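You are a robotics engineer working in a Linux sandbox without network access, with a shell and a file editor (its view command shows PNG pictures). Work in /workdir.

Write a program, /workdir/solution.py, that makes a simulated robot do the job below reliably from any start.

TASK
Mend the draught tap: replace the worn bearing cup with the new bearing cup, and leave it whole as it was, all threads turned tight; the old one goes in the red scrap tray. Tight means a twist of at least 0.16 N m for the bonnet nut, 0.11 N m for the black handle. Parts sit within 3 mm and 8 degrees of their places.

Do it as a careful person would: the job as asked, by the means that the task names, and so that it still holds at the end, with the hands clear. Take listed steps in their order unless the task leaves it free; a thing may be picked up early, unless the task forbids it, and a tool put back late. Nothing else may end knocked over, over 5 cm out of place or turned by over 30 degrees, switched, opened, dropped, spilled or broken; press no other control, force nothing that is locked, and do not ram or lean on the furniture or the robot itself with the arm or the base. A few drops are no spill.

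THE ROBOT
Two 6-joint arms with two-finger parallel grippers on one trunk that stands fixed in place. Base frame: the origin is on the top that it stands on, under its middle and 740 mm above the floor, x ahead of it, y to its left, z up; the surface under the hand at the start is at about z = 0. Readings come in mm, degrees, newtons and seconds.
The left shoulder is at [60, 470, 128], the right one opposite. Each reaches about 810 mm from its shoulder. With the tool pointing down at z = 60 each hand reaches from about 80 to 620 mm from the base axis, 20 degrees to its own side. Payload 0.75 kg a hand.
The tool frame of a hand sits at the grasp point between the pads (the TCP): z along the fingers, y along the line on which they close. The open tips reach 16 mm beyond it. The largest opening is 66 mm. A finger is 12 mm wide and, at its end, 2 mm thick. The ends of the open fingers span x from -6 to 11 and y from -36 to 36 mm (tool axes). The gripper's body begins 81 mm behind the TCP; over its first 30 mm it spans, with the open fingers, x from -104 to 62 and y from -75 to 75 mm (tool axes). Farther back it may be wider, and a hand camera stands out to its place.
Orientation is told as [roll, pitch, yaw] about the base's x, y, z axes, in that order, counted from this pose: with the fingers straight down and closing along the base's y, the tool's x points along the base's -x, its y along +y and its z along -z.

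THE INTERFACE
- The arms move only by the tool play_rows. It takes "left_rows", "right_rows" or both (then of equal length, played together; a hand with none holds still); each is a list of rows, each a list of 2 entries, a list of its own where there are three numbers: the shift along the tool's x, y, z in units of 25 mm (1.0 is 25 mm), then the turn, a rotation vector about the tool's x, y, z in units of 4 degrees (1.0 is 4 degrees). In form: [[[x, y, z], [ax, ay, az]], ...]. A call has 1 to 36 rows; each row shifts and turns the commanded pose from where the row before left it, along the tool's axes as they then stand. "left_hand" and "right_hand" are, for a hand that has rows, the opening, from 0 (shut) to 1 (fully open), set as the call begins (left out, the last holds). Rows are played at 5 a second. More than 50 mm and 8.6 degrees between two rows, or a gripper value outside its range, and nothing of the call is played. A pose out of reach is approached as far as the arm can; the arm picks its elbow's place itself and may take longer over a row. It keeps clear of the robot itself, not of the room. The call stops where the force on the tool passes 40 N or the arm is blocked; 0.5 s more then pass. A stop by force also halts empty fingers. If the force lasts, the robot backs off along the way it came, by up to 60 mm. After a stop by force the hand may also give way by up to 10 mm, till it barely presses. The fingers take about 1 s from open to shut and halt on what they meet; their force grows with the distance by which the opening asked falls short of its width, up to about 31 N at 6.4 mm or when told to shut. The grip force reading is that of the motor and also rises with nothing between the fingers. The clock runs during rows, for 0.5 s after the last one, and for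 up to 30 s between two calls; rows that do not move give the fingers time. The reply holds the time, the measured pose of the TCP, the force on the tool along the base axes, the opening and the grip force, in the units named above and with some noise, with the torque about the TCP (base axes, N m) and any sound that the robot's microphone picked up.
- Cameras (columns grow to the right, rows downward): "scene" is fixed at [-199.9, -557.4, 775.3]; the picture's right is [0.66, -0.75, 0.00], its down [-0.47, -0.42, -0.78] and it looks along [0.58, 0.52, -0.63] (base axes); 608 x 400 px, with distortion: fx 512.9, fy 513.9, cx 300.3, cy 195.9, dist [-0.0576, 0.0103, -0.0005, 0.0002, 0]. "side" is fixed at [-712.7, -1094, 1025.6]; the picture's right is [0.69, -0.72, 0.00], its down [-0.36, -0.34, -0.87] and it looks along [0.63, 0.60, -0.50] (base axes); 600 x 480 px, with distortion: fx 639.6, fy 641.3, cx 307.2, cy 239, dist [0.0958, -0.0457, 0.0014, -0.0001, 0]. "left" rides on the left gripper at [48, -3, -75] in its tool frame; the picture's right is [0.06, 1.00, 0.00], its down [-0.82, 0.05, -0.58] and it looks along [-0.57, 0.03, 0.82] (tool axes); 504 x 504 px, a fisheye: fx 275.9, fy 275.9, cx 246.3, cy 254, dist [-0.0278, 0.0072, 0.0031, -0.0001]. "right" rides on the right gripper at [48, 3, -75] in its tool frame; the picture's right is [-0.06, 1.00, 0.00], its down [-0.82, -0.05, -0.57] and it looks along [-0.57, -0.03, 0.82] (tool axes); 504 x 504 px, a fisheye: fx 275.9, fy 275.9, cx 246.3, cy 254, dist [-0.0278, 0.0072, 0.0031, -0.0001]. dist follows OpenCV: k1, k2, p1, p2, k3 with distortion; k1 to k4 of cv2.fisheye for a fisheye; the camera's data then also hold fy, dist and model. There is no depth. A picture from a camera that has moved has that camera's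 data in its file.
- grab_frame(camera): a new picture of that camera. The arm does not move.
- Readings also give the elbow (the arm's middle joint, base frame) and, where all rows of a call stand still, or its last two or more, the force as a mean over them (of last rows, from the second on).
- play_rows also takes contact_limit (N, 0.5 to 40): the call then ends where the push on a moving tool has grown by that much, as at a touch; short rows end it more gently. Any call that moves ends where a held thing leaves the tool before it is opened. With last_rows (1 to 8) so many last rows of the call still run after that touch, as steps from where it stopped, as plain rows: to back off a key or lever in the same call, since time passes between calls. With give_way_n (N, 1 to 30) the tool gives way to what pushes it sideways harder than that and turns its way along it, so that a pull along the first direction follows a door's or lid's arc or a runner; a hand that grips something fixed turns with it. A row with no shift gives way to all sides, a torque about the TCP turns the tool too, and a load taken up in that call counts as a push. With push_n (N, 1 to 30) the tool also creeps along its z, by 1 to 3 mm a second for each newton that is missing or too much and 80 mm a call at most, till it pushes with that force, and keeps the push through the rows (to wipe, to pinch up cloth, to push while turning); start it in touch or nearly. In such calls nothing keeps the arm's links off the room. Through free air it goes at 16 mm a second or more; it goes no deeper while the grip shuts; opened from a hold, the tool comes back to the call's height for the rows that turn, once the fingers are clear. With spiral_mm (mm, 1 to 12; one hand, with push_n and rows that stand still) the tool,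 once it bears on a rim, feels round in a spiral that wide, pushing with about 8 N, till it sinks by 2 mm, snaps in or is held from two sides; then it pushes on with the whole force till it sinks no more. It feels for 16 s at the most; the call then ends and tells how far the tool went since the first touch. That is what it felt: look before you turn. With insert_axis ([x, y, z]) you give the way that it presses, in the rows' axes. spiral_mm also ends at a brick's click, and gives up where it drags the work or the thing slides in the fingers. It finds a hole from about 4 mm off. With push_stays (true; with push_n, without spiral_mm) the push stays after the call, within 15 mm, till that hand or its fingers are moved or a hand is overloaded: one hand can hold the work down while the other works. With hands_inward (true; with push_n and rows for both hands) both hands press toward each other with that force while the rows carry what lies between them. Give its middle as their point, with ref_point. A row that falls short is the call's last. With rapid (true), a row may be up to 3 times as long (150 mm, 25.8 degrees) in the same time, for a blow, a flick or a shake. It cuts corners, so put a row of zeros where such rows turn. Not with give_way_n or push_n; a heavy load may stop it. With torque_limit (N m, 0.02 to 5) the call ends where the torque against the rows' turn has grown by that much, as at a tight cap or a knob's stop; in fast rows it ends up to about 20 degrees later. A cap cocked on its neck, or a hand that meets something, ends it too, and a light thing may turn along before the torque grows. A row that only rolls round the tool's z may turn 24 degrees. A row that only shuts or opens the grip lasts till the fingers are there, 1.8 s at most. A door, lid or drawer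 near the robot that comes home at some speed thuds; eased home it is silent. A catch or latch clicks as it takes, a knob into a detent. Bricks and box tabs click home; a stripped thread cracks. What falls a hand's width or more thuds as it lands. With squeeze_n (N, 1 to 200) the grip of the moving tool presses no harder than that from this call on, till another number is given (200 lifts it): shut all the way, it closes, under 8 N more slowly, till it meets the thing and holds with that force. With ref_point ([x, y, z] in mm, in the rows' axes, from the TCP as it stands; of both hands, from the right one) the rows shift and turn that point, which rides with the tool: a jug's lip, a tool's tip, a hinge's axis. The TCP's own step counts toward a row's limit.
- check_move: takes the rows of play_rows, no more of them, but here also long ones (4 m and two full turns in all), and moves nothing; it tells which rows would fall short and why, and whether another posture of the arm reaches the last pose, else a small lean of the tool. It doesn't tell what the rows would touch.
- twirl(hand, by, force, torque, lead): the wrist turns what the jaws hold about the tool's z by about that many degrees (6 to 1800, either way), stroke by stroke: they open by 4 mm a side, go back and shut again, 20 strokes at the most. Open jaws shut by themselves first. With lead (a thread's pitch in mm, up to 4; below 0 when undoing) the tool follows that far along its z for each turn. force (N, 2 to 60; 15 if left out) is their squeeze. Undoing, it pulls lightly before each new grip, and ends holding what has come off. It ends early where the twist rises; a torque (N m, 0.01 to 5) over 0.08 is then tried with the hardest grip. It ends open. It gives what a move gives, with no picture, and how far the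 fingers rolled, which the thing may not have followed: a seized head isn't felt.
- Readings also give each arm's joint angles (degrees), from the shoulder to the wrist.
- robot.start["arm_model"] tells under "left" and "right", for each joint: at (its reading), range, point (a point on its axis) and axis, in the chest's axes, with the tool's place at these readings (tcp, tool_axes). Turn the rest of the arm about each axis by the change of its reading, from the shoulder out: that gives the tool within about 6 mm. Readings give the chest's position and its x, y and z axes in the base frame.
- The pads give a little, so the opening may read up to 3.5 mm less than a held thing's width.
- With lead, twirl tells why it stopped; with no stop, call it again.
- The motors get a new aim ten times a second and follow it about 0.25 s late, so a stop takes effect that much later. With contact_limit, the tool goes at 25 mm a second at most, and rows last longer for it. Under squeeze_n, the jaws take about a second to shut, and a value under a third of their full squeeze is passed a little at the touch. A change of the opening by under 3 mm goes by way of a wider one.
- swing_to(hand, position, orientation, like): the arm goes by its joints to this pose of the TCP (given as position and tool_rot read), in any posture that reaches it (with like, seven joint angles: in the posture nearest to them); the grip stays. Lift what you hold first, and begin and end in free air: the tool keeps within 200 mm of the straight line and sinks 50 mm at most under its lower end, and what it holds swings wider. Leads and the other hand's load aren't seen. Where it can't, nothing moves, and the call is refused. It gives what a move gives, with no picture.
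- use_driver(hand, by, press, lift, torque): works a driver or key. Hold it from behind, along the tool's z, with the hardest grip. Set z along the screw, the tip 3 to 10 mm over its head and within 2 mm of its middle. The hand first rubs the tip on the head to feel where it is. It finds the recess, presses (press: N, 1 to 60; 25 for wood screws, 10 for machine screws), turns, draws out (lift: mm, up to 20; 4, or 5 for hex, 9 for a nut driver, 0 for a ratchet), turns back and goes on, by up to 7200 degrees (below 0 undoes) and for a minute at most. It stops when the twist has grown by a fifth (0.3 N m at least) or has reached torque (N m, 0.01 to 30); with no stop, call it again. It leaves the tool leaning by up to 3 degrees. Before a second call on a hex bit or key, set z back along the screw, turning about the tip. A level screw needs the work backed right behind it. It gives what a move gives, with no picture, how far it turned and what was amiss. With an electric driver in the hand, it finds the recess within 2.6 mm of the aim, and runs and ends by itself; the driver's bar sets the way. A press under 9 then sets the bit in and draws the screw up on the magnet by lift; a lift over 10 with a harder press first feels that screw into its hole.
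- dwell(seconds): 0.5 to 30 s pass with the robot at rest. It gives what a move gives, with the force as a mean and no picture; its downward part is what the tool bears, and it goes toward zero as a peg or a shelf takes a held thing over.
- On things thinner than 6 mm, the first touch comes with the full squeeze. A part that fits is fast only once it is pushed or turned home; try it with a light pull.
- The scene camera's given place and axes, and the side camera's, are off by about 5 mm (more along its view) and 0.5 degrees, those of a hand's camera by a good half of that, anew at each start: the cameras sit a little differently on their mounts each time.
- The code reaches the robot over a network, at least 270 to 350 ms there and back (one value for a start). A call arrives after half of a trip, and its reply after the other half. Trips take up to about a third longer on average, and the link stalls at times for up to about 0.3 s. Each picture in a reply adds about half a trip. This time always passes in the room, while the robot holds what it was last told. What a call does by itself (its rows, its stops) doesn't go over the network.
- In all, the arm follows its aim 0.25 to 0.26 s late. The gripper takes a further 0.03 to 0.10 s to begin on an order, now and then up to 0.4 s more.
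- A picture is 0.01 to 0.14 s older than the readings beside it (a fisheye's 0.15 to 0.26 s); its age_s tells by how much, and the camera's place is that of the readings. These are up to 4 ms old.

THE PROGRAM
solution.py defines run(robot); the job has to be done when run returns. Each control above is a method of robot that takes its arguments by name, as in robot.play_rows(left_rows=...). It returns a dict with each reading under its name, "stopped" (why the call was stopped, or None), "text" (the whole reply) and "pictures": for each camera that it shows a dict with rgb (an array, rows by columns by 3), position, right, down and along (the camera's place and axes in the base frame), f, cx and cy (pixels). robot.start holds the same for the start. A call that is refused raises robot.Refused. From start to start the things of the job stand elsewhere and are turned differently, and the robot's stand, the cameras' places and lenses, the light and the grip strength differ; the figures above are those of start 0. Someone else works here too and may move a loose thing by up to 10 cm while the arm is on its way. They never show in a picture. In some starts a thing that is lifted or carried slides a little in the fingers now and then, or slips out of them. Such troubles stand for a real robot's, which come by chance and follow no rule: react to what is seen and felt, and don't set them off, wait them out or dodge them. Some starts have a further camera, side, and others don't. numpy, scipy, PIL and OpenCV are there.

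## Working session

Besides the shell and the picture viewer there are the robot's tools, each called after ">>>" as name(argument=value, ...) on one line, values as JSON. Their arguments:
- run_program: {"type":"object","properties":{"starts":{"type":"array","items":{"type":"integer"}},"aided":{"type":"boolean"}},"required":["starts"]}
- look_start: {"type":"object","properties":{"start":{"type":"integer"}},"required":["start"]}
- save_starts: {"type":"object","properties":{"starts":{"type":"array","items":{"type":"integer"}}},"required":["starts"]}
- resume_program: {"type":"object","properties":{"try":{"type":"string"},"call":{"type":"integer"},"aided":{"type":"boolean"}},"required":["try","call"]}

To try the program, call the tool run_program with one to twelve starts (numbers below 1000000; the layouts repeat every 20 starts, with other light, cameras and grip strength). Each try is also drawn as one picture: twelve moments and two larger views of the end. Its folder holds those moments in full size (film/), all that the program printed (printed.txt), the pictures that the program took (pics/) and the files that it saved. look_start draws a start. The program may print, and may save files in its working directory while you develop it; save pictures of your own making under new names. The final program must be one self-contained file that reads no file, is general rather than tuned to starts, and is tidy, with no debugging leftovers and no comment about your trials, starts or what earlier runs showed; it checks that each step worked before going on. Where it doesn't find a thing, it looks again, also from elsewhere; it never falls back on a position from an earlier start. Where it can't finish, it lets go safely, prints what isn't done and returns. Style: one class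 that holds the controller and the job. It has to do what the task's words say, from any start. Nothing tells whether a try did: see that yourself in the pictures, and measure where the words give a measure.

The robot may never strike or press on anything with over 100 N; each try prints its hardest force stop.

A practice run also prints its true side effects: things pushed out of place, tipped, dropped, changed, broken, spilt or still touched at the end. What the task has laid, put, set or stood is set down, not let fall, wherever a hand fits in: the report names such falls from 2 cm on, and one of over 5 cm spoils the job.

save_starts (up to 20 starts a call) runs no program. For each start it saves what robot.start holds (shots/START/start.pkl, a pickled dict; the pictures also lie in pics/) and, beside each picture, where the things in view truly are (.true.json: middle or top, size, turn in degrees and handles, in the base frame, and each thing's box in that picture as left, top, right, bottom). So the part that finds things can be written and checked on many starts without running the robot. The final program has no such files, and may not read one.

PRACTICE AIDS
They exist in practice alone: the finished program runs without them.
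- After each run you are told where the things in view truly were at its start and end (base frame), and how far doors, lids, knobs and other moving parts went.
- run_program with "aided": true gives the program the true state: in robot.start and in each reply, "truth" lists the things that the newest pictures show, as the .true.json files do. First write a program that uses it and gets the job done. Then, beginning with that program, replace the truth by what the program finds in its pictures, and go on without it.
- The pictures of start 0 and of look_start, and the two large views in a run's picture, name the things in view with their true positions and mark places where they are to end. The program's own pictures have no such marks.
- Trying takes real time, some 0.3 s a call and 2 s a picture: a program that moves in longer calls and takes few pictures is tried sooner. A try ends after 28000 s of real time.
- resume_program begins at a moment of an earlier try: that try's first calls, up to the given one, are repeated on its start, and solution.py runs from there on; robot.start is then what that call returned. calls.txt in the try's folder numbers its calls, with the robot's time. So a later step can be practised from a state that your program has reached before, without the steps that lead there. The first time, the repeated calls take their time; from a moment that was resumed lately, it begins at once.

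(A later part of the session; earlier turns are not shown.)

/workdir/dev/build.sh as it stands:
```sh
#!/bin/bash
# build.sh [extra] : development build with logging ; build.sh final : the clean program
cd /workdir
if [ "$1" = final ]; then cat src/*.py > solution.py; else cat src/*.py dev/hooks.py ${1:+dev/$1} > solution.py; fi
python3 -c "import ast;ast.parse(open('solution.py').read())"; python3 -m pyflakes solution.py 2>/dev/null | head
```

```bash
cd /workdir; sed -n 290,530p src/40_job.py; cat dev/hooks.py; cat dev/sm.sh
```

```text
                    if arm.read[2, 3] > before + 5:
                        return
                self.play(arm, line(arm.aim, aim, 4))
        raise Unfinished(f"the {part.name} does not come off")

    def take_off(self, part):
        """Take the topmost part off the tap."""
        arm = self.use(self.work)
        self.reach_round(arm, part)
        self.grip(arm, part, UP * part.seat)
        if part.thread:
            self.unscrew(arm)
        self.rise(arm, LEVER_TOP + 18 + arm.hold[2, 3], 8)
        self.stack.remove(part)
        return arm

    def find_lever(self, arm):
        """See from three sides where the tip of the loose lever leans to."""
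        self.travel(arm, self.at_tap(arm, 0, 25, LEVER_TOP + 25), opening=FULL_OPENING)
        tips = []
        for turn in (0, 35, -35):
            yaw = turn - 90 * arm.side
            self.move(arm, self.tool_for(arm, circle(-25, 162, np.radians(yaw)), yaw))
            tip, support = fit_upright(hues(self.look(arm)), LEVER, np.zeros(3), 3.5)
            tips.append(tip * [1, 1, 0] * (support > 0.4))
        self.rise(arm, LEVER_TOP + 25)
        return np.median(tips, 0)

    def feel_round(self, arm, pose, height):
        """Where the held part has stopped above this height, press toward the pose in widening circles until it sinks."""
        aim, angles = nudged(self.aim_for(arm, pose), arm.droop), np.linspace(0, 2 * np.pi, 8, endpoint=False)
        radius = 2
        while radius < 9 and self.foot(arm)[2] > height:
            radius += 1
            self.play(arm, line(arm.aim, aim, 10)[:-1] + [shifted(aim, step) for step in circle(radius, 0, angles)])
        if radius > 2:
            self.play(arm, [shifted(aim, step) for step in circle(np.linspace(radius, 0, 16), 0, np.tile(angles, 2))])
        if self.foot(arm)[2] > height:
            raise Mishap(f"the {arm.part.name} does not go down the lever")

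    def thread_on(self, arm, tip):
        """Slide the held part over the lever's tip and down until it rests."""
        def at_height(place, height):
            return self.tool_for(arm, place + UP * height, -90 * arm.side)
        part, axis = arm.part, np.zeros(3)
        mouth, rest = 0, part.seat
        if part.thread:
            mouth, rest = part.thread.mouth, part.seat + (part.thread.run + 170) * PITCH / 360
        entry = LEVER_TOP - mouth
        self.travel(arm, self.at_tap(arm, 70, 0, LEVER_TOP + 22))
        self.check_hold(arm)
        self.move(arm, at_height(tip, LEVER_TOP + 22))
        offset = self.lower_to(arm, at_height(tip, entry + 2), mouth + 18, 0.7)
        self.move(arm, at_height(tip, entry - 9), offset, 2.5)
        self.feel_round(arm, at_height(tip, entry - 9), entry - 3.5)
        if rest + 5 < self.foot(arm)[2]:
            self.move(arm, at_height(axis, rest + 5), offset, 5)
        self.feel_down(arm, rest)
        self.feel_round(arm, at_height(axis, rest - 2), rest + 3.5)

    def tighten(self, arm, run):
        """Screw the held part down, briskly for so many degrees and then by feel, until its twist is reached."""
        part, turned, idle, twists = arm.part, 0, [], []
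        self.regrip(arm, ROLL_END, True)
        while turned < part.thread.run + 1200:
            left = self.rolled(arm) + ROLL_END
            if left < 12:
                self.regrip(arm, ROLL_END)
                twists = []
                continue
            step = 4 if twists and twists[-1] > 0.06 else np.clip(run - turned, 12, min(left, 165))
            self.roll(arm, -step, PITCH, 16, 3)
            turned += step
            twists.append(arm.twist - np.median(idle or [0.08]))
            if twists[-1] < 0.06:
                idle.append(arm.twist)
            if np.mean(twists[-2:]) > part.thread.twist or (len(twists) > 14 and min(twists[-14:]) > 0.06):
                if max(twists) < part.thread.twist - 0.06:
                    raise Mishap(f"the fingers slip on the {part.name} before it is tight")
                self.roll(arm, 12)
                return
        raise Mishap(f"the {part.name} does not get tight")

    # ------------------------------------------------------------ the steps

    def strip(self, part):
        """Take a part off the tap and stand it on the table."""
        if part in self.stack:
            self.put_aside(self.take_off(part))
        elif part not in self.places:
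            self.put_aside(self.pick_up(part))

    def seek_tray(self):
        """Look round until the tray's place is known."""
        for arm, place in itertools.product((self.work, self.other(self.work)), LOOKOUTS):
            if self.tray is None:
                self.travel(self.use(arm), self.before_chest(arm, *place))
                self.chart(self.look(arm))
        if self.tray is None:
            raise Unfinished("the scrap tray was not found")

    def in_tray(self, part, view):
        """Whether the part is in the tray, as a picture from over the tray shows it."""
        self.spot_tray(view)
        self.seek_tray()
        return shows_in_tray(view, part, self.tray)

    def scrap(self, part):
        """Put the worn part into the tray, by way of the table where only the other arm reaches the tray."""
        self.seek_tray()
        if part not in self.stack and self.in_tray(part, self.look_over(self.best_arm(part, self.tray), part, self.tray)):
            return
        arm = self.take_off(part) if part in self.stack else self.pick_up(part)
        for _ in range(5):
            self.seek_tray()
            taker = self.best_arm(part, self.tray)
            if taker is not arm and level_distance(self.tray, shoulder(arm)) > 655:
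                self.put_aside(self.use(arm), taker)
                arm = self.pick_up(part, taker)
            expected, yaw = self.tray, self.hover(self.use(arm), self.tray + UP * 4)
            self.spot_tray(self.check_hold(arm))
            if self.tray is not None and level_distance(expected, self.tray) < 20:
                if not self.in_tray(part, self.set_down(arm, self.tray + UP * 4, yaw)):
                    raise Mishap(f"the {part.name} does not show in the tray")
                return
        raise Mishap("the tray did not stay put")

    def refit(self, part):
        """Put a part back on the tap."""
        arm, run = self.work, 0
        if part in self.stack:
            self.reach_round(self.use(arm), part)
            self.grip(arm, part, UP * part.seat)
        else:
            tip = self.find_lever(self.use(arm))
            taker = self.pick_up(part)
            if taker is not arm or lean_of(arm.hold) > 6:
                self.put_aside(taker, arm)
                self.pick_up(part, arm)
            self.thread_on(arm, tip)
            self.stack.add(part)
            run = part.thread.run if part.thread else 0
        if part.thread:
            self.tighten(arm, run)
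        self.let_go(arm, 40 if part.thread else 26)
        self.leave_tap(arm)

    def straighten(self, part):
        """Pinch the handle from two sides until it stands over its place."""
        arm = self.use(self.work)
        for _ in range(4):
            self.travel(arm, self.at_tap(arm, 0, 45, part.seat + part.grip + 30), opening=FULL_OPENING)
            foot, support = fit_upright(self.look(arm), part, UP * part.seat, 6)
            if support > 0.4 and level_distance(foot, 0) < 1.8:
                return
            self.reach_round(arm, part)
            for turn in (90, -90):
                self.grip(arm, part, UP * part.seat)
                self.let_go(arm, 40)
                self.roll(arm, arm.side * turn)
            self.leave_tap(arm)
        raise Unfinished(f"the {part.name} does not stand straight")

    def free_hands(self):
        """Stand on the table what a hand carries, and bring the hands into the open."""
        for arm in sorted(self.arms, key=lambda arm: arm.parked):
            at_tap = level_distance(self.tool(arm)[:3, 3], 0) < 25
            if arm.part and arm.part not in self.stack:
                self.rise(arm, (LEVER_TOP + 18 if at_tap else 50) + arm.hold[2, 3])
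                self.put_aside(self.use(arm))
            elif at_tap:
                self.let_go(arm, 30)
                self.leave_tap(arm)
            elif not arm.parked:
                self.let_go(arm, 20)
                self.rise(arm, 110)

    def recover(self, part):
        """Free the hands, and feel whether a part that was last at the tap sits on it."""
        self.free_hands()
        self.last_seen = self.places.pop(part, self.last_seen)
        if part in self.stack or level_distance(self.last_seen, 0) < 40:
            arm = self.use(self.work)
            self.stack.add(part)
            self.reach_round(arm, part)
            self.play(arm, [arm.aim], opening=0)
            found = abs(arm.opening - part.width) < 3
            self.let_go(arm, 40 if part.thread else 26)
            self.leave_tap(arm)
            if not found:
                self.stack.remove(part)

    def attempt(self, step, part):
        """Do a step, and after a mishap recover and do it again."""
        trouble, self.last_seen = None, np.zeros(3)
        for _ in range(5):
            try:
                if trouble:
                    self.recover(part)
                return step(part)
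            except Mishap as mishap:
                trouble = str(mishap)
                print(f"Trying again: {trouble}.")
        raise Unfinished(trouble)

    def mend(self):
        for arm in self.arms:
            self.orient(arm)
        self.work = self.use(min(self.arms, key=lambda arm: level_distance(shoulder(arm), 0)))
        for foot in self.sightings([NEW_CUP], self.overviews)[:1]:
            self.places[NEW_CUP] = foot
        while self.steps:
            self.attempt(*self.steps[0])
            del self.steps[0]
        self.park(self.work)

    def give_up(self, trouble):
        """Let go safely and say what is left to do."""
        print(f"Giving up: {trouble}.")
        print("Not done:", ", ".join(f"{step.__name__} the {part.name}" for step, part in self.steps) or "clear the hands")
        try:
            if self.work:
                self.free_hands()
                for arm in self.arms:
                    self.park(arm)
        except (Mishap, Unfinished, self.robot.Refused) as further:
            print(f"The hands may not be clear: {further}.")


def run(robot):
    mender = TapMender(robot)
    try:
        mender.mend()
    except (Mishap, Unfinished, robot.Refused) as trouble:
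        mender.give_up(trouble)


import pickle, time, os, traceback
np.set_printoptions(linewidth=200, suppress=True, precision=1)
_fit_held, _confirm_part, _fit_upright = fit_held, confirm_part, fit_upright
DEV = None
_log = open('log.txt', 'w', buffering=1)
_print = print
_trace = open('trace.txt', 'w', buffering=1)
def print(*a, **k):
    _print(*a, **k, file=_log)
    if a and str(a[0]).startswith(('Trying', 'Giving', 'Not done', 'Traceback')): _print(*a)


def truth_foot(name):
    t = DEV.T.get(name)
    if t is None or DEV.origin is None: return None
    return np.r_[np.array(t['centre'][:2]) - DEV.origin, t['foot_top_z'][0]]


def fit_held(view, part, expected):
    hold, sup = _fit_held(view, part, expected)
    t = truth_foot(part.name) if part.name in view.truth else None
    print(f'    held {part.name} sup {sup:.2f} exp', expected[:3, 3], 'fit', hold[:3, 3], 'tilt %.1f' % np.degrees(difference(hold, expected)[1]), '' if t is None else f'true {apply(np.linalg.inv(view.tool), t)} tilt {DEV.T[part.name]["tilt"]}')
    return hold, sup


def confirm_part(view, part, guesses):
    foot = _confirm_part(view, part, guesses)
    print(f'    find {part.name} near', guesses[0], '->', foot, 'true', truth_foot(part.name) if part.name in view.truth else '')
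    return foot


def fit_upright(view, part, foot, reach, rise=0.3):
    f, sup = _fit_upright(view, part, foot, reach, rise)
    if part is LEVER or foot[2] > 50:
        t = DEV.T.get('ball lever' if part is LEVER else part.name, {})
        print(f'    fit {part.name}', f, 'sup %.2f' % sup, t.get('centre'), t.get('tilt'), t.get('yaw'))
    return f, sup


_how_it_lies = how_it_lies
def how_it_lies(views, part, near):
    r = _how_it_lies(views, part, near)
    t = DEV.T.get(part.name)
    print('    lies', part.name, 'near', near, '->', r, 'true', t and DEV.origin is not None and (np.r_[np.array(t['centre'][:2]) - DEV.origin, t['centre'][2]], t['tilt'], t['yaw']))
    return r


class Dev(TapMender):
    ncall = 0; t = 0; origin = None; depth = 0

    def __init__(self, robot):
        global DEV
        DEV = self; self.T = {}; self.stackname = []
        TapMender.__init__(self, robot)
        for t in robot.start.get('truth', []):
            if t['name'] in ('black handle', 'bonnet nut'): self.origin = np.array(t['centre'][:2])

    def call(self, control, **a):
        r = TapMender.call(self, control, **a)
        self.ncall += 1; self.last = r
        if 'truth' in r: self.T.update({t['name']: t for t in r['truth']})
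        if control != 'grab_frame':
            self.t = r['t']
            for arm in self.arms:
                if arm.name + '_rows' in a:
                    R = base_pose(arm, arm.errors)[:3, :3]; d = difference(arm.aim, arm.read)
                    _trace.write(f'{self.ncall} {"/".join(self.stackname[-2:])} {arm.name[0]} n={len(a[arm.name + "_rows"])} tool {self.tool(arm)[:3, 3]} aim-read {R @ d[3:]} rot {np.degrees(R @ d[:3])} op {arm.opening} F {r[arm.name + "_force"]} q {np.degrees(arm.joints)}\n')
            extra = [l for l in r['text'].split('\n') if not l.startswith(('left', 'right', 'chest', 't:', 'stops so far'))]
            if r['stopped'] or 'push_n' in a or any(l.strip() for l in extra):
                print(f'  ! [{self.ncall} t={r["t"]}]', {k: v for k, v in a.items() if 'rows' not in k}, ' '.join(extra)[:300])
                if r['stopped']:
                    for arm in self.arms:
                        if arm.name + '_rows' in a: print('    at', self.tool(arm)[:3, 3], 'open', arm.opening, 'ff', r[arm.name + '_finger_force'], 'F', r[arm.name + '_force'], 'T', r[arm.name + '_torque'], arm.part and self.T.get(arm.part.name))
        return r

    def picture(self, arm):
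        view = TapMender.picture(self, arm)
        view.raw = self.last['pictures'][arm.name]; view.truth = {t['name']: t for t in self.last.get('truth', [])}
        view.name = f'v{self.ncall:03d}_{arm.name[0]}_' + ([n for n in self.stackname if n not in ('lower_to', 'settle_at')] or [''])[-1]
        cv2.imwrite(view.name + '.png', view.raw['rgb'][:, :, ::-1])
        self.dump(arm, view)
        return view

    def dump(self, arm, view):
        pickle.dump(dict(pic={k: v for k, v in view.raw.items() if k != 'rgb'}, pose=view.pose, tool=getattr(view, 'tool', None), joints=view.joints, hand=arm.name,
                         opening=arm.opening, errors=arm.errors, bench=arm.bench, truth=list(view.truth.values()), origin=self.origin,
                         part=arm.part and arm.part.name, hold=arm.hold, places={p.name: f for p, f in self.places.items()}), open(view.name + '.pkl', 'wb'))

    def look(self, arm):
        view = TapMender.look(self, arm)
        self.dump(arm, view)
        if self.stackname[-1:] == ['study']: print(view.fit and (view.fit.support, round(float(np.linalg.norm(view.fit.change[3:])), 1)), end=' ')
        return view

    def chart(self, view):
        TapMender.chart(self, view)
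        im = np.dstack([np.clip(self.from_paper, 0, 255), np.clip(self.from_things * 2, 0, 255), 255 * (self.table_votes == 0)]).astype(np.uint8)
        cv2.imwrite('chart.png', cv2.resize(im[::-1, ::-1], None, fx=3, fy=3, interpolation=0))

    def roll(self, arm, degrees, pitch=0.0, pace=23.9, rest=0):
        TapMender.roll(self, arm, degrees, pitch, pace, rest)
        if rest: print(f'{degrees:.0f}:{100 * arm.twist:.0f}'.replace('-12:', ''), end=' '); self.turned -= degrees
        elif pitch: print('    stroke', self.tool(arm)[:3, 3], 'Tz', arm.twist, 'open', arm.opening)

    def sightings(self, shapes, views):
        r = TapMender.sightings(self, shapes, views)
        t = self.T.get(shapes[0].name)
        print('    sightings', shapes[0].name, len(views), *r, 'true', t and self.origin is not None and (np.r_[np.array(t['centre'][:2]) - self.origin, t['centre'][2]], t['tilt']))
        return r

    def lower_to(self, arm, pose, *a, **k):
        n = self.ncall
        o = TapMender.lower_to(self, arm, pose, *a, **k)
        print(f'    lower n={self.ncall - n}', pose[:3, 3], 'miss', difference(pose, self.tool(arm)) * [57, 57, 57, 1, 1, 1], 'droop', arm.droop[3:], 'drag', arm.drag[3:], 'lean %.1f' % lean_of(pose))
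        return o

    def feel_down(self, arm, most):
        n = self.ncall; z = self.foot(arm)
        ok = TapMender.feel_down(self, arm, most)
        print(f'    feel n={self.ncall - n}', z, '->', self.foot(arm), 'F', self.last[arm.name + '_force'])
        return ok

    def feel_round(self, arm, pose, height):
        n = self.ncall; z = self.foot(arm)
        try: TapMender.feel_round(self, arm, pose, height)
        finally: print(f'    round n={self.ncall - n}', z, '->', self.foot(arm) if arm.part else None, 'F', self.last.get(arm.name + '_force'))

    def tighten(self, arm, run):
        self.turned = 0
        try: TapMender.tighten(self, arm, run)
        finally: print('\n    TURNED', round(self.turned), 'at', self.tool(arm)[:3, 3], [(k, self.T[k]['foot_top_z'][0], self.T[k]['yaw'], self.T[k]['tilt']) for k in (arm.part and arm.part.name, 'ball lever') if k in self.T])

    def grip(self, arm, part, foot, view=None):
        p0 = self.tool(arm)[:3, 3]
        try: TapMender.grip(self, arm, part, foot, view)
        finally:
            if self.stackname[-1] != 'regrip': print(f'    grip {part.name} open', arm.opening, 'force', self.last[arm.name + '_finger_force'], 'hold', arm.hold[:3, 3] if arm.part else None, 'crept', self.tool(arm)[:3, 3] - p0)


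def traced(name, loud):
    f = getattr(Dev, name)
    def g(self, *a, **k):
        if loud: print(f'{"  " * (loud - 1)}{name} [{self.ncall} t={self.t:.0f}]', *[getattr(x, 'name', x) for x in a if not callable(x)])
        self.stackname.append(name)
        try: return f(self, *a, **k)
        finally: self.stackname.pop()
    g.__name__ = name
    setattr(Dev, name, g)


for _n, _l in dict(orient=1, study=1, strip=1, scrap=1, refit=1, straighten=1, take_off=2, put_aside=2, pick_up=2, close_in=2, thread_on=2, tighten=2, start_thread=0, find_lever=0,
                   set_down=2, regrip=0, lower_to=0, settle_at=0, travel=0, rise=0, feel_down=0, feel_round=0, check_hold=0, reach_round=0, seek_tray=0, recover=1, give_up=1, look_over=2, examine=2, turn_over=2, stand_up=2).items():
    if hasattr(TapMender, _n): traced(_n, _l)


def run(robot):
    s = Dev(robot)
    try:
        try: s.mend()
        except (Mishap, Unfinished, robot.Refused) as e:
            print(traceback.format_exc()); s.give_up(e)
    except Exception: print(traceback.format_exc())
    print('end', s.ncall, s.t, 'cpu %.0f' % time.process_time())
#!/bin/bash
# short summary of runs
for d in /workdir/runs/$1*; do echo "== $(basename $d)"; grep -h -A1 '^  ! ' $d/log.txt | grep -v '^--' | cut -c1-250 | head -${2:-12}; grep -h 'Trying\|Giving\|Not done\|TURNED\|Error\|round n=[1-9]\|-> None\|fit black\|end [0-9]' $d/log.txt | sed 's/  */ /g; s/\[ /[/g' | cut -c1-200; done
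```

```bash
cd /workdir; dev/build.sh; wc -l solution.py; ls runs | tail -5; df -h /workdir | tail -1
```

```text
1788 solution.py
029_start56
029_start57
029_start58
029_start59
029_start66
/dev/vda        252G  3.9G   78G   5% /
```

>>> run_program(starts=[48,68,60,61,62,63,64,65,46,67,49,76], aided=true)

```text
start 48: the program ran to its end; ended at 1177 s after 565 calls; force stops 0; side effects: none; picture: runs/030_start48/film.png
truly, at the start (base frame, mm): new bearing cup middle [414.0, -34.0, 9.0], turned 34.0 degrees; brass collar middle [345.0, 70.0, 130.0], turned -90.0 degrees; bonnet nut middle [345.0, 70.0, 109.0], turned -90.0 degrees; black handle middle [345.0, 70.0, 174.0], turned -90.0 degrees; tap scrap top [355.0, -220.0, 4.0], turned -90.0 degrees; red scrap tray middle [355.0, -220.0, 14.0], turned -90.0 degrees; leaflet middle [559.0, -89.0, 133.0], turned -91.0 degrees; peg board middle [345.0, 320.0, 16.0], turned -90.0 degrees
truly, at the end (base frame, mm): new bearing cup middle [345.0, 70.0, 103.0], turned 105.0 degrees; brass collar middle [345.0, 70.0, 130.0], turned -91.0 degrees; bonnet nut middle [345.0, 70.0, 109.0], turned -61.0 degrees; black handle middle [345.0, 70.0, 174.0], turned -91.0 degrees; worn bearing cup middle [355.0, -214.0, 13.0], turned -104.0 degrees; tap scrap top [355.0, -220.0, 4.0], turned -90.0 degrees; peg board middle [345.0, 320.0, 16.0], turned -90.0 degrees; red scrap tray middle [355.0, -220.0, 14.0], turned -90.0 degrees

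start 68: the program ran to its end; ended at 54 s after 27 calls; force stops 0; side effects: none; picture: runs/030_start68/film.png
truly, at the start (base frame, mm): new bearing cup middle [414.0, -34.0, 9.0], turned 34.0 degrees; brass collar middle [345.0, 70.0, 130.0], turned -90.0 degrees; bonnet nut middle [345.0, 70.0, 109.0], turned -90.0 degrees; black handle middle [345.0, 70.0, 174.0], turned -90.0 degrees; tap scrap top [355.0, -220.0, 4.0], turned -90.0 degrees; red scrap tray middle [355.0, -220.0, 14.0], turned -90.0 degrees; leaflet middle [559.0, -89.0, 133.0], turned -91.0 degrees; peg board middle [345.0, 320.0, 16.0], turned -90.0 degrees
truly, at the end (base frame, mm): new bearing cup middle [414.0, -34.0, 9.0], turned 34.0 degrees; brass collar middle [345.0, 70.0, 130.0], turned -90.0 degrees; bonnet nut middle [345.0, 70.0, 109.0], turned -90.0 degrees; black handle middle [345.0, 70.0, 174.0], turned -90.0 degrees; tap scrap top [355.0, -220.0, 4.0], turned -90.0 degrees; peg board middle [345.0, 320.0, 16.0], turned -90.0 degrees; leaflet middle [559.0, -89.0, 133.0], turned -91.0 degrees; red scrap tray middle [355.0, -220.0, 14.0], turned -90.0 degrees
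Traceback (most recent call last):
  File "solution.py", line 1784, in run
    try: s.mend()
         ~~~~~~^^
  File "solution.py", line 1597, in mend
    self.work = self.use(min(self.arms, key=lambda arm: level_distance(shoulder(arm), 0)))
                ~~~~~~~~^^^^^^^^^^^^^^^^^^^^^^^^^^^^^^^^^^^^^^^^^^^^^^^^^^^^^^^^^^^^^^^^^^
  File "solution.py", line 1028, in use
    self.study(arm)
    ~~~~~~~~~~^^^^^
  File "solution.py", line 1770, in g
    try: return f(self, *a, **k)
                ~^^^^^^^^^^^^^^^
  File "solution.py", line 1097, in study
    raise Unfinished(f"the {arm.name} hand's camera cannot make out the tap's plate")
<run_path>.Unfinished: the left hand's camera cannot make out the tap's plate

Giving up: the left hand's camera cannot make out the tap's plate.
Not done: strip the black handle, strip the brass collar, strip the bonnet nut, strip the friction washer, scrap the worn bearing cup, refit the new bearing cup, refit the friction washer, refit the bonnet nut, refit the brass collar, refit the black handle, straighten the black handle

start 60: the program ran to its end; ended at 1257 s after 594 calls; force stops 0; side effects: none; picture: runs/030_start60/film.png
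truly, at the start (base frame, mm): new bearing cup middle [401.0, -24.0, 9.0], turned 54.0 degrees; brass collar middle [345.0, 70.0, 130.0], turned -90.0 degrees; bonnet nut middle [345.0, 70.0, 109.0], turned -90.0 degrees; black handle middle [345.0, 70.0, 174.0], turned -90.0 degrees; tap scrap top [208.0, -101.0, 4.0], turned 129.0 degrees; red scrap tray middle [208.0, -101.0, 14.0], turned 129.0 degrees; peg board middle [345.0, 320.0, 16.0], turned -90.0 degrees; leaflet middle [595.0, -271.0, 133.0], turned -100.0 degrees
truly, at the end (base frame, mm): new bearing cup middle [345.0, 70.0, 103.0], turned 92.0 degrees; brass collar middle [345.0, 69.0, 130.0], turned -91.0 degrees; bonnet nut middle [345.0, 70.0, 109.0], turned -34.0 degrees; black handle middle [345.0, 70.0, 174.0], turned -82.0 degrees; worn bearing cup middle [206.0, -105.0, 13.0], turned -75.0 degrees; tap scrap top [208.0, -101.0, 4.0], turned 129.0 degrees; peg board middle [345.0, 320.0, 16.0], turned -90.0 degrees; leaflet middle [595.0, -271.0, 133.0], turned -100.0 degrees
Trying again: the brass collar does not go down the lever.

start 61: the program ran to its end; ended at 1349 s after 662 calls; force stops 0; side effects: none; picture: runs/030_start61/film.png
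truly, at the start (base frame, mm): new bearing cup middle [357.0, -128.0, 9.0], turned 139.0 degrees; brass collar middle [245.0, 20.0, 130.0], turned -90.0 degrees; bonnet nut middle [245.0, 20.0, 109.0], turned -90.0 degrees; black handle middle [245.0, 20.0, 174.0], turned -90.0 degrees; tap scrap top [255.0, -270.0, 4.0], turned -90.0 degrees; red scrap tray middle [255.0, -270.0, 14.0], turned -90.0 degrees; leaflet middle [549.0, -196.0, 133.0], turned -89.0 degrees; peg board middle [245.0, 270.0, 16.0], turned -90.0 degrees
truly, at the end (base frame, mm): new bearing cup middle [245.0, 20.0, 104.0], turned 100.0 degrees; brass collar middle [245.0, 20.0, 130.0], turned -89.0 degrees; bonnet nut middle [245.0, 20.0, 109.0], turned -33.0 degrees; black handle middle [245.0, 20.0, 174.0], turned -78.0 degrees; worn bearing cup middle [256.0, -266.0, 13.0], turned -132.0 degrees; tap scrap top [255.0, -270.0, 4.0], turned -90.0 degrees; peg board middle [245.0, 270.0, 16.0], turned -90.0 degrees; red scrap tray middle [255.0, -270.0, 14.0], turned -90.0 degrees; leaflet middle [549.0, -196.0, 133.0], turned -89.0 degrees
Trying again: the brass collar does not go down the lever.
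Trying again: the brass collar does not go down the lever.

start 62: the program ran to its end; ended at 1045 s after 502 calls; force stops 0; side effects: none; picture: runs/030_start62/film.png
truly, at the start (base frame, mm): new bearing cup middle [393.0, -75.0, 9.0], turned 140.0 degrees; brass collar middle [345.0, 70.0, 130.0], turned -90.0 degrees; bonnet nut middle [345.0, 70.0, 109.0], turned -90.0 degrees; black handle middle [345.0, 70.0, 174.0], turned -90.0 degrees; tap scrap top [247.0, -130.0, 4.0], turned 34.0 degrees; red scrap tray middle [247.0, -130.0, 14.0], turned 34.0 degrees; peg board middle [345.0, 320.0, 16.0], turned -90.0 degrees; leaflet middle [605.0, -188.0, 133.0], turned -108.0 degrees
truly, at the end (base frame, mm): new bearing cup middle [345.0, 70.0, 103.0], turned -141.0 degrees; brass collar middle [345.0, 70.0, 130.0], turned -90.0 degrees; bonnet nut middle [345.0, 70.0, 109.0], turned -43.0 degrees; black handle middle [345.0, 70.0, 174.0], turned -93.0 degrees; worn bearing cup middle [250.0, -136.0, 13.0], turned -73.0 degrees; tap scrap top [247.0, -131.0, 4.0], turned 34.0 degrees; peg board middle [345.0, 320.0, 16.0], turned -90.0 degrees; red scrap tray middle [247.0, -131.0, 14.0], turned 34.0 degrees

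start 63: the program ran to its end; ended at 1032 s after 495 calls; force stops 0; side effects: none; picture: runs/030_start63/film.png
truly, at the start (base frame, mm): new bearing cup middle [310.0, -230.0, 9.0], turned -139.0 degrees; brass collar middle [345.0, -30.0, 130.0], turned -90.0 degrees; bonnet nut middle [345.0, -30.0, 109.0], turned -90.0 degrees; black handle middle [345.0, -30.0, 174.0], turned -90.0 degrees; tap scrap top [355.0, -320.0, 4.0], turned -90.0 degrees; leaflet middle [519.0, -348.0, 133.0], turned -91.0 degrees; red scrap tray middle [355.0, -320.0, 14.0], turned -90.0 degrees; peg board middle [345.0, 220.0, 16.0], turned -90.0 degrees
truly, at the end (base frame, mm): new bearing cup middle [345.0, -30.0, 104.0], turned -127.0 degrees; brass collar middle [345.0, -30.0, 130.0], turned -91.0 degrees; bonnet nut middle [345.0, -30.0, 109.0], turned 81.0 degrees; black handle middle [345.0, -30.0, 174.0], turned -24.0 degrees; worn bearing cup middle [355.0, -316.0, 13.0], turned -152.0 degrees; tap scrap top [355.0, -320.0, 4.0], turned -90.0 degrees; red scrap tray middle [355.0, -320.0, 14.0], turned -90.0 degrees; leaflet middle [519.0, -348.0, 133.0], turned -91.0 degrees; peg board middle [345.0, 220.0, 16.0], turned -90.0 degrees

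start 64: the program ran to its end; ended at 1177 s after 554 calls; force stops 0; side effects: none; picture: runs/030_start64/film.png
truly, at the start (base frame, mm): new bearing cup middle [333.0, -218.0, 9.0], turned -79.0 degrees; brass collar middle [345.0, 70.0, 130.0], turned -90.0 degrees; bonnet nut middle [345.0, 70.0, 109.0], turned -90.0 degrees; black handle middle [345.0, 70.0, 174.0], turned -90.0 degrees; tap scrap top [375.0, -56.0, 4.0], turned -84.0 degrees; red scrap tray middle [375.0, -56.0, 14.0], turned -84.0 degrees; peg board middle [345.0, 320.0, 16.0], turned -90.0 degrees; leaflet middle [603.0, -216.0, 133.0], turned -99.0 degrees
truly, at the end (base frame, mm): new bearing cup middle [345.0, 71.0, 103.0], turned -55.0 degrees; brass collar middle [345.0, 70.0, 131.0], turned -91.0 degrees; bonnet nut middle [345.0, 70.0, 109.0], turned 7.0 degrees; black handle middle [345.0, 70.0, 174.0], turned -94.0 degrees; worn bearing cup middle [376.0, -58.0, 13.0], turned -57.0 degrees; tap scrap top [375.0, -56.0, 4.0], turned -84.0 degrees; peg board middle [345.0, 320.0, 16.0], turned -90.0 degrees; leaflet middle [603.0, -216.0, 133.0], turned -99.0 degrees
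Trying again: the bonnet nut left the fingers.

start 65: the program ran to its end; ended at 993 s after 473 calls; force stops 0; side effects: none; picture: runs/030_start65/film.png
truly, at the start (base frame, mm): new bearing cup middle [141.0, -136.0, 9.0], turned 158.0 degrees; brass collar middle [245.0, -30.0, 130.0], turned -90.0 degrees; bonnet nut middle [245.0, -30.0, 109.0], turned -90.0 degrees; black handle middle [245.0, -30.0, 174.0], turned -90.0 degrees; tap scrap top [275.0, -191.0, 4.0], turned 84.0 degrees; red scrap tray middle [275.0, -191.0, 14.0], turned 84.0 degrees; leaflet middle [560.0, -202.0, 133.0], turned -88.0 degrees; peg board middle [245.0, 220.0, 16.0], turned -90.0 degrees
truly, at the end (base frame, mm): new bearing cup middle [245.0, -30.0, 103.0], turned 94.0 degrees; brass collar middle [245.0, -30.0, 130.0], turned -89.0 degrees; bonnet nut middle [245.0, -30.0, 109.0], turned 11.0 degrees; black handle middle [245.0, -30.0, 174.0], turned -32.0 degrees; worn bearing cup middle [278.0, -189.0, 13.0], turned -150.0 degrees; tap scrap top [275.0, -191.0, 4.0], turned 84.0 degrees; peg board middle [245.0, 220.0, 16.0], turned -90.0 degrees; red scrap tray middle [275.0, -191.0, 14.0], turned 84.0 degrees; leaflet middle [560.0, -202.0, 133.0], turned -88.0 degrees

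start 46: the program ran to its end; ended at 1158 s after 544 calls; force stops 0; side effects: none; picture: runs/030_start46/film.png
truly, at the start (base frame, mm): new bearing cup middle [381.0, -69.0, 9.0], turned 105.0 degrees; brass collar middle [345.0, 70.0, 130.0], turned -90.0 degrees; bonnet nut middle [345.0, 70.0, 109.0], turned -90.0 degrees; black handle middle [345.0, 70.0, 174.0], turned -90.0 degrees; tap scrap top [355.0, -220.0, 4.0], turned -90.0 degrees; red scrap tray middle [355.0, -220.0, 14.0], turned -90.0 degrees; peg board middle [345.0, 320.0, 16.0], turned -90.0 degrees; leaflet middle [597.0, -78.0, 133.0], turned -77.0 degrees
truly, at the end (base frame, mm): new bearing cup middle [345.0, 70.0, 103.0], turned 132.0 degrees; brass collar middle [345.0, 70.0, 130.0], turned -89.0 degrees; bonnet nut middle [345.0, 70.0, 109.0], turned -40.0 degrees; black handle middle [345.0, 70.0, 174.0], turned -90.0 degrees; worn bearing cup middle [354.0, -218.0, 13.0], turned -102.0 degrees; tap scrap top [355.0, -220.0, 4.0], turned -90.0 degrees; peg board middle [345.0, 320.0, 16.0], turned -90.0 degrees; red scrap tray middle [355.0, -220.0, 14.0], turned -90.0 degrees; green espresso cup middle [315.0, -820.0, 45.0], turned 11.0 degrees

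start 67: the program ran to its end; ended at 1040 s after 509 calls; force stops 0; side effects: none; picture: runs/030_start67/film.png
truly, at the start (base frame, mm): new bearing cup middle [235.0, -132.0, 9.0], turned -117.0 degrees; brass collar middle [345.0, 70.0, 130.0], turned -90.0 degrees; bonnet nut middle [345.0, 70.0, 109.0], turned -90.0 degrees; black handle middle [345.0, 70.0, 174.0], turned -90.0 degrees; tap scrap top [335.0, -89.0, 4.0], turned 80.0 degrees; red scrap tray middle [335.0, -89.0, 14.0], turned 80.0 degrees; peg board middle [345.0, 320.0, 16.0], turned -90.0 degrees; leaflet middle [607.0, -235.0, 133.0], turned -80.0 degrees
truly, at the end (base frame, mm): new bearing cup middle [345.0, 70.0, 103.0], turned -133.0 degrees; brass collar middle [345.0, 70.0, 130.0], turned -90.0 degrees; bonnet nut middle [345.0, 70.0, 109.0], turned -120.0 degrees; black handle middle [345.0, 70.0, 174.0], turned -93.0 degrees; worn bearing cup middle [334.0, -90.0, 13.0], turned -57.0 degrees; tap scrap top [334.0, -88.0, 4.0], turned 80.0 degrees; peg board middle [345.0, 320.0, 16.0], turned -90.0 degrees; leaflet middle [607.0, -235.0, 133.0], turned -80.0 degrees

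start 49: the program ran to its end; ended at 1028 s after 480 calls; force stops 0; side effects: none; picture: runs/030_start49/film.png
truly, at the start (base frame, mm): new bearing cup middle [196.0, -228.0, 9.0], turned -1.0 degrees; brass collar middle [245.0, -30.0, 130.0], turned -90.0 degrees; bonnet nut middle [245.0, -30.0, 109.0], turned -90.0 degrees; black handle middle [245.0, -30.0, 174.0], turned -90.0 degrees; tap scrap top [255.0, -320.0, 4.0], turned -90.0 degrees; leaflet middle [507.0, -341.0, 133.0], turned -101.0 degrees; red scrap tray middle [255.0, -320.0, 14.0], turned -90.0 degrees; peg board middle [245.0, 220.0, 16.0], turned -90.0 degrees
truly, at the end (base frame, mm): new bearing cup middle [245.0, -30.0, 103.0], turned -34.0 degrees; brass collar middle [245.0, -30.0, 130.0], turned -90.0 degrees; bonnet nut middle [245.0, -30.0, 109.0], turned 11.0 degrees; black handle middle [245.0, -30.0, 174.0], turned -32.0 degrees; worn bearing cup middle [257.0, -318.0, 13.0], turned -132.0 degrees; tap scrap top [255.0, -320.0, 4.0], turned -90.0 degrees; red scrap tray middle [255.0, -320.0, 14.0], turned -90.0 degrees; leaflet middle [507.0, -341.0, 133.0], turned -101.0 degrees; peg board middle [245.0, 220.0, 16.0], turned -90.0 degrees

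start 76: the program ran to its end; ended at 1041 s after 491 calls; force stops 0; side effects: none; picture: runs/030_start76/film.png
truly, at the start (base frame, mm): new bearing cup middle [479.0, 39.0, 9.0], turned 70.0 degrees; brass collar middle [345.0, 70.0, 130.0], turned -90.0 degrees; bonnet nut middle [345.0, 70.0, 109.0], turned -90.0 degrees; black handle middle [345.0, 70.0, 174.0], turned -90.0 degrees; tap scrap top [419.0, -44.0, 4.0], turned 7.0 degrees; peg board middle [345.0, 320.0, 16.0], turned -90.0 degrees; red scrap tray middle [419.0, -44.0, 14.0], turned 7.0 degrees
truly, at the end (base frame, mm): new bearing cup middle [345.0, 70.0, 103.0], turned 34.0 degrees; brass collar middle [345.0, 70.0, 131.0], turned -89.0 degrees; bonnet nut middle [345.0, 70.0, 109.0], turned -33.0 degrees; black handle middle [345.0, 70.0, 174.0], turned -90.0 degrees; worn bearing cup middle [421.0, -43.0, 13.0], turned -60.0 degrees; tap scrap top [419.0, -44.0, 4.0], turned 7.0 degrees; peg board middle [345.0, 320.0, 16.0], turned -90.0 degrees
```

```bash
cd /workdir; dev/sm.sh 030 | head -150; cat runs/030_start68/log.txt | head -30; ls runs/030_start68
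```

```text
== 030_start46
 TURNED 1080 at [-1.1 -0.5 114.3] [('bonnet nut', 93.0, -40.0, 0), ('ball lever', 72.0, -90.0, 0)]
 round n=2 [0.8 -2.6 149.9] -> [-0.8 1.8 136.4] F [-1.8, 1.4, -0.8]
 TURNED 1464 at [0.5 0.1 182. ] [('black handle', 137.0, -91.0, 0), ('ball lever', 72.0, -94.0, 0)]
 fit black handle [0.1 -0.2 136.5] sup 0.72 [345.0, 70.0, 174.0] 0 -90.0
end 544 1158.0 cpu 53
== 030_start48
 round n=7 [3.5 -3.4 125.4] -> [0.9 2.6 114.4] F [-1.8, 1.2, -1.5]
 round n=2 [1.7 -2.6 102.8] -> [-0.3 1.5 99. ] F [-1.9, 1.1, -0.3]
 TURNED 1080 at [-2. -0.3 115.5] [('bonnet nut', 93.0, -61.0, 0), ('ball lever', 72.0, -91.0, 0)]
 round n=2 [2.2 -1.3 148. ] -> [0.8 0. 139.2] F [1.7, -2.5, -0.6]
 TURNED 1456 at [0.6 1. 179.4] [('black handle', 136.0, -91.0, 1), ('ball lever', 72.0, -93.0, 1)]
 fit black handle [0. 0.7 136.6] sup 0.61 [345.0, 70.0, 174.0] 0 -91.0
end 565 1177.1 cpu 56
== 030_start49
 round n=2 [-0.4 -0.4 100.2] -> [-0.3 -0.4 95. ] F [0.4, 0.8, 0.4]
 TURNED 1080 at [1.4 -1.5 115.9] [('bonnet nut', 93.0, 11.0, 0), ('ball lever', 72.0, -90.0, 0)]
 TURNED 1464 at [0.8 0.6 185.2] [('black handle', 136.0, -33.0, 1), ('ball lever', 72.0, -90.0, 0)]
 fit black handle [1. 3.4 136.2] sup 0.77 [246.0, -28.0, 174.0] 1 -33.0
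 fit black handle [-0.4 0.2 136.4] sup 0.75 [245.0, -30.0, 174.0] 0 -32.0
end 480 1027.5 cpu 44
== 030_start60
 TURNED 1080 at [-0.3 0.4 115. ] [('bonnet nut', 93.0, -34.0, 0), ('ball lever', 72.0, -90.0, 0)]
 round n=8 [-1.8 2.9 127.6] -> [0. 0.6 127.9] F [-2.4, 4.3, -2.6]
Trying again: the brass collar does not go down the lever.
 TURNED 1456 at [-0.9 -1.4 183.7] [('black handle', 136.0, -83.0, 1), ('ball lever', 72.0, -93.0, 2)]
 fit black handle [1.2 -2.6 136.7] sup 0.88 [346.0, 68.0, 174.0] 1 -83.0
 fit black handle [0.3 -0.2 136.7] sup 0.87 [345.0, 70.0, 174.0] 0 -82.0
end 594 1257.0 cpu 57
== 030_start61
 round n=2 [0.9 0.8 99.3] -> [-0.1 0.7 94.6] F [0.1, 1.6, -0.4]
 round n=3 [-0.8 -1.7 150.7] -> [1.1 0.5 139.3] F [0.4, -0.9, -0.1]
 TURNED 1080 at [-0.6 0.1 116.9] [('bonnet nut', 93.0, -34.0, 0), ('ball lever', 72.0, -90.0, 0)]
 round n=8 [-1.1 0.3 128.2] -> [-0.5 -0.3 128.1] F [-1.5, 3.4, 1.4]
Trying again: the brass collar does not go down the lever.
 round n=8 [-1.8 -1.2 150.8] -> [-1.6 -1. 150.9] F [-1.7, 5.3, 3.1]
Trying again: the brass collar does not go down the lever.
 round n=5 [0.9 -2.5 150.7] -> [-0.6 -0. 139. ] F [0.8, -2.1, 0.7]
 TURNED 1464 at [0.4 1.1 182.7] [('black handle', 137.0, -78.0, 1), ('ball lever', 73.0, -94.0, 1)]
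 fit black handle [0.1 0.1 136.5] sup 0.72 [245.0, 20.0, 174.0] 0 -78.0
end 662 1348.6 cpu 69
== 030_start62
 TURNED 1080 at [-0. 0.1 115.1] [('bonnet nut', 93.0, -43.0, 0), ('ball lever', 72.0, -91.0, 0)]
 TURNED 1468 at [-0.1 0.5 182.9] [('black handle', 137.0, -93.0, 0), ('ball lever', 72.0, -94.0, 0)]
 fit black handle [0.1 -0. 136.6] sup 0.75 [345.0, 70.0, 174.0] 0 -93.0
end 502 1044.7 cpu 47
== 030_start63
 round n=2 [-1.3 -1.7 99.8] -> [-0.5 -1. 94.4] F [0.8, 1.3, 4.5]
 TURNED 1392 at [0.3 -0.6 114.2] [('bonnet nut', 93.0, 81.0, 0), ('ball lever', 72.0, -89.0, 0)]
 TURNED 1476 at [-0. 0.2 181. ] [('black handle', 137.0, -25.0, 0), ('ball lever', 72.0, -90.0, 0)]
 fit black handle [0. 0.3 136.2] sup 0.81 [345.0, -30.0, 174.0] 0 -24.0
end 495 1032.0 cpu 42
== 030_start64
  ! [124 t=286.7] {} heard: thud stopped in row 35 (left hand): the held thing left the tool; the commanded pose is now the measured one
    at [-192.8  134.4   89.5] open 0.2 ff 24.1 F [1.1, -1.7, 1.4] T [0.03, 0.01, 0.01] {'name': 'bonnet nut', 'centre': [143.0, 245.0, 16.0], 'size': [34.0, 34.0, 31.0], 'yaw': 5.0, 'tilt': 0, 'foot_top_z': [0.0, 31.0]}
Trying again: the bonnet nut left the fingers.
 round n=2 [0.6 0.8 102.2] -> [0.2 1.5 97.1] F [0.1, -0.8, 0.6]
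 find friction washer near [131. 122.6 -0. ] -> None true [128. 23. 0.]
 find friction washer near [131. 122.6 -0. ] -> None true [128. 23. 0.]
 TURNED 1076 at [0.6 0.8 114.5] [('bonnet nut', 94.0, 7.0, 0), ('ball lever', 72.0, -90.0, 0)]
 TURNED 1468 at [0.4 0. 182.4] [('black handle', 137.0, -95.0, 0), ('ball lever', 72.0, -90.0, 0)]
 fit black handle [0.3 0.3 136.9] sup 0.72 [345.0, 70.0, 174.0] 0 -94.0
end 554 1176.9 cpu 70
== 030_start65
 TURNED 1080 at [-0.5 0. 114.9] [('bonnet nut', 93.0, 11.0, 0), ('ball lever', 72.0, -90.0, 0)]
 TURNED 1464 at [-0.1 -0.2 185.2] [('black handle', 136.0, -32.0, 0), ('ball lever', 72.0, -90.0, 0)]
 fit black handle [0.1 0.3 136.5] sup 0.83 [245.0, -30.0, 174.0] 0 -32.0
end 473 992.5 cpu 44
== 030_start67
 find bonnet nut near [-145. -36.5 0. ] -> None true [-199. -74. 0.]
 find bonnet nut near [-145. -36.5 0. ] -> None true [-199. -74. 0.]
 round n=2 [1.9 -2.7 102.3] -> [0.4 0.3 98.9] F [2.2, -1.6, 0.4]
 TURNED 1092 at [-0.7 -0.3 116.1] [('bonnet nut', 93.0, -120.0, 0), ('ball lever', 72.0, -90.0, 0)]
 TURNED 1464 at [0.2 -0.6 182.9] [('black handle', 137.0, -93.0, 0), ('ball lever', 72.0, -90.0, 0)]
 fit black handle [0.3 0.3 136.6] sup 0.66 [345.0, 70.0, 174.0] 0 -93.0
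end 509 1039.5 cpu 55
== 030_start68
Giving up: the left hand's camera cannot make out the tap's plate.
Not done: strip the black handle, strip the brass collar, strip the bonnet nut, strip the friction washer, scrap the worn bearing cup, refit the new bearing cup, refit the friction washer, refit the b
end 27 53.3 cpu 7
== 030_start76
 TURNED 1080 at [1. 0.6 113.2] [('bonnet nut', 93.0, -33.0, 0), ('ball lever', 72.0, -90.0, 0)]
 TURNED 1464 at [0.3 -0.1 183.1] [('black handle', 136.0, -91.0, 0), ('ball lever', 72.0, -90.0, 0)]
 fit black handle [0.4 0. 136.7] sup 0.72 [345.0, 70.0, 174.0] 0 -90.0
end 491 1040.8 cpu 49
orient [0 t=0] left
orient [7 t=11] right
study [15 t=33] left
None None None None (20, 2.9) (22, 0.9) Traceback (most recent call last):
  File "solution.py", line 1784, in run
    try: s.mend()
         ~~~~~~^^
  File "solution.py", line 1597, in mend
    self.work = self.use(min(self.arms, key=lambda arm: level_distance(shoulder(arm), 0)))
                ~~~~~~~~^^^^^^^^^^^^^^^^^^^^^^^^^^^^^^^^^^^^^^^^^^^^^^^^^^^^^^^^^^^^^^^^^^
  File "solution.py", line 1028, in use
    self.study(arm)
    ~~~~~~~~~~^^^^^
  File "solution.py", line 1770, in g
    try: return f(self, *a, **k)
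                ~^^^^^^^^^^^^^^^
  File "solution.py", line 1097, in study
    raise Unfinished(f"the {arm.name} hand's camera cannot make out the tap's plate")
<run_path>.Unfinished: the left hand's camera cannot make out the tap's plate

give_up [27 t=53] the left hand's camera cannot make out the tap's plate
Giving up: the left hand's camera cannot make out the tap's plate.
Not done: strip the black handle, strip the brass collar, strip the bonnet nut, strip the friction washer, scrap the worn bearing cup, refit the new bearing cup, refit the friction washer, refit the bonnet nut, refit the brass collar, refit the black handle, straighten the black handle
end 27 53.3 cpu 7
calls.txt
chart.png
film
film.png
log.txt
pics
printed.txt
solution.py
trace.txt
v003_l_orient.pkl
v003_l_orient.png
v005_l_orient.pkl
v005_l_orient.png
v007_l_orient.pkl
v007_l_orient.png
v010_r_orient.pkl
v010_r_orient.png
v012_r_orient.pkl
v012_r_orient.png
v014_r_orient.pkl
v014_r_orient.png
v017_l_study.pkl
v017_l_study.png
v019_l_study.pkl
v019_l_study.png
v021_l_study.pkl
v021_l_study.png
v023_l_study.pkl
v023_l_study.png
v025_l_study.pkl
v025_l_study.png
v027_l_study.pkl
v027_l_study.png
```

```bash
cd /workdir; cat dev/q17.py; cat dev/core.py; cat dev/mos.py; cat dev/lg.sh; cat dev/ed.py
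```

```text
from core import *
import sys,time
_share=share
for d in sorted(glob.glob('/workdir/runs/'+sys.argv[1])):
    S=int(d.split('start')[-1]); st=pickle.load(open(f'/workdir/shots/{S%20}/start.pkl','rb'))
    for h in HANDS:
        V=[lv(f) for f in sorted(glob.glob(d+f'/v*_{h[0]}_orient.pkl'))]
        arm=make_arm(st,h)
        if not V: continue
        for v in V: v.joints=v.d['joints']
        G=[]
        def share(v,m,p):
            r=_share(v,m,p); G.append(round(float(r),2)); return r
        t=time.time(); m=fit_mount(arm,V); ok=find_tap(arm,V); B=base_pose(arm,arm.errors)
        print(d[-12:],h,len(V),m,ok,B[:3,3],round(np.degrees(np.arctan2(B[1,0],B[0,0]))),G,round(time.time()-t,1))
import glob,pickle,json,os
for f in sorted(glob.glob('/workdir/src/[0-2]*.py')): exec(compile(open(f).read(),f,'exec'))
np.set_printoptions(linewidth=200,suppress=True,precision=2)
def rpy(v): return Rotation.from_euler('xyz',v,degrees=True).as_matrix()@FINGERS_DOWN
def hview(arm,st,pic):
    h=arm.name; v0=make_view(st['pictures'][h]); off=(v0.pose@np.linalg.inv(arm.camera))[:3,3]-st[h+'_position']
    v=make_view(pic); T=v.pose@np.linalg.inv(arm.camera); T[:3,3]-=off; v.joints=inverse(arm,T,arm.joints); v.rgb=pic['rgb']; return v
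def save(f,rgb): cv2.imwrite(f,np.ascontiguousarray(rgb[:,:,::-1]))
def truth(S):
    d={}
    for f in glob.glob(f'/workdir/shots/{S}/pics/*.true.json'):
        for t in json.load(open(f))['things']: d[t['name']]=t
    return d
def lv(f):
    """load a dev view"""
    f=f if f.startswith('/') else '/workdir/runs/'+f
    f=f[:-4] if f.endswith(('.png','.pkl')) else f
    d=pickle.load(open(f+'.pkl','rb')); rgb=cv2.imread(f+'.png')[:,:,::-1]
    v=make_view(dict(d['pic'],rgb=rgb)); v.pose=d['pose']; v.tool=d['tool']; v.rgb=rgb; v.opening=d['opening']; v.name=f.split('/')[-2].replace('_start','s')+'/'+f.split('/')[-1]
    v.truth={t['name']:t for t in (d['truth'] or [])}; v.d=d
    return v
def overlay(v,centre,half,curves=(),pts=(),size=500,gamma=0.7):
    c=np.round(centre).astype(int); S=size/(2*half)
    M=np.array([[S,0,-(c[0]-half)*S],[0,S,-(c[1]-half)*S]],float)
    im=cv2.warpAffine((255*(v.rgb/255.)**gamma).astype(np.uint8),M,(size,size),flags=cv2.INTER_CUBIC)
    for cv_ in curves:
        p=(cv_-(c-half))*S
        for q in p: cv2.circle(im,tuple(np.round(q).astype(int).tolist()),1,(0,255,255),-1)
    for ps in pts:
        for q in (ps-(c-half))*S: cv2.circle(im,tuple(np.round(q).astype(int).tolist()),1,(255,0,255),-1)
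    im=np.ascontiguousarray(im[::-1,::-1]); cv2.putText(im,v.name,(3,14),0,0.5,(255,255,0),1); return im
def sheet(ims,cols=3,f='/workdir/dev/a.png'):
    ims=list(ims)
    while len(ims)%cols: ims.append(ims[0]*0)
    save(f,np.vstack([np.hstack(ims[i:i+cols]) for i in range(0,len(ims),cols)]))
PARTS={p.name:p for p in (NEW_CUP,WORN_CUP,WASHER,NUT,COLLAR,HANDLE)}
def tfoot(v,name):
    t=v.truth.get(name)
    return None if t is None else np.r_[np.array(t['centre'][:2])-v.d['origin'],t['foot_top_z'][0]]
def views(pat): return [lv(f) for f in sorted(glob.glob('/workdir/runs/'+pat+'.pkl'))]
import sys,cv2,numpy as np
# mos.py out cols scale rot files...
out,cols,sc,rot=sys.argv[1],int(sys.argv[2]),float(sys.argv[3]),int(sys.argv[4])
ims=[]
for f in sys.argv[5:]:
    crop=None
    if '@' in f: f,c=f.split('@'); crop=list(map(int,c.split(',')))
    im=cv2.imread(f)
    if crop: im=im[crop[1]:crop[3],crop[0]:crop[2]]
    if rot: im=im[::-1,::-1]
    im=cv2.resize(im,None,fx=sc,fy=sc,interpolation=cv2.INTER_CUBIC if sc>1 else cv2.INTER_AREA)
    im=np.ascontiguousarray(im)
    cv2.putText(im,f.split('/')[-1][:-4],(3,14),0,0.5,(0,255,255),1)
    ims.append(im)
H=max(i.shape[0] for i in ims);W=max(i.shape[1] for i in ims)
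rows=(len(ims)+cols-1)//cols
M=np.zeros((rows*H,cols*W,3),np.uint8)
for k,i in enumerate(ims): M[k//cols*H:k//cols*H+i.shape[0],k%cols*W:k%cols*W+i.shape[1]]=i
cv2.imwrite(out,M)
#!/bin/bash
# lg.sh dir [from] : condensed log
sed -n "/${2:-.}/,\$p" /workdir/runs/$1/log.txt | grep -v '^  ! .*} stops so far[^a-z]*the hardest at [0-9]* N *$' | sed 's/  */ /g; s/\[ /[/g; s/-12 //g; s/\] \[0\./ ./g' | cut -c1-${3:-260}
import glob
def rep(old,new,count=1):
    hits=[f for f in sorted(glob.glob('/workdir/src/*.py')) if old in open(f).read()]
    assert len(hits)==1,(hits,old)
    s=open(hits[0]).read(); assert count==0 or s.count(old)==count,(s.count(old),old)
    open(hits[0],'w').write(s.replace(old,new))
def redef(name,new,indent=''):
    """replace a whole def (with its body) by new text"""
    import re
    pat=re.compile(r'^'+indent+r'def '+name+r'\(.*?(?=^\n*'+indent+r'(?:def |class |# ---)|^\n*def |\Z)',re.S|re.M)
    hits=[f for f in sorted(glob.glob('/workdir/src/*.py')) if pat.search(open(f).read())]
    assert len(hits)==1,(hits,name)
    s=open(hits[0]).read(); m=pat.search(s)
    open(hits[0],'w').write(s[:m.start()]+(new.strip('\n')+'\n' if new.strip() else '')+(s[m.end():] if new.strip() else s[m.end():].lstrip('\n')))
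def meth(name,new): redef(name,new,'    ')
```

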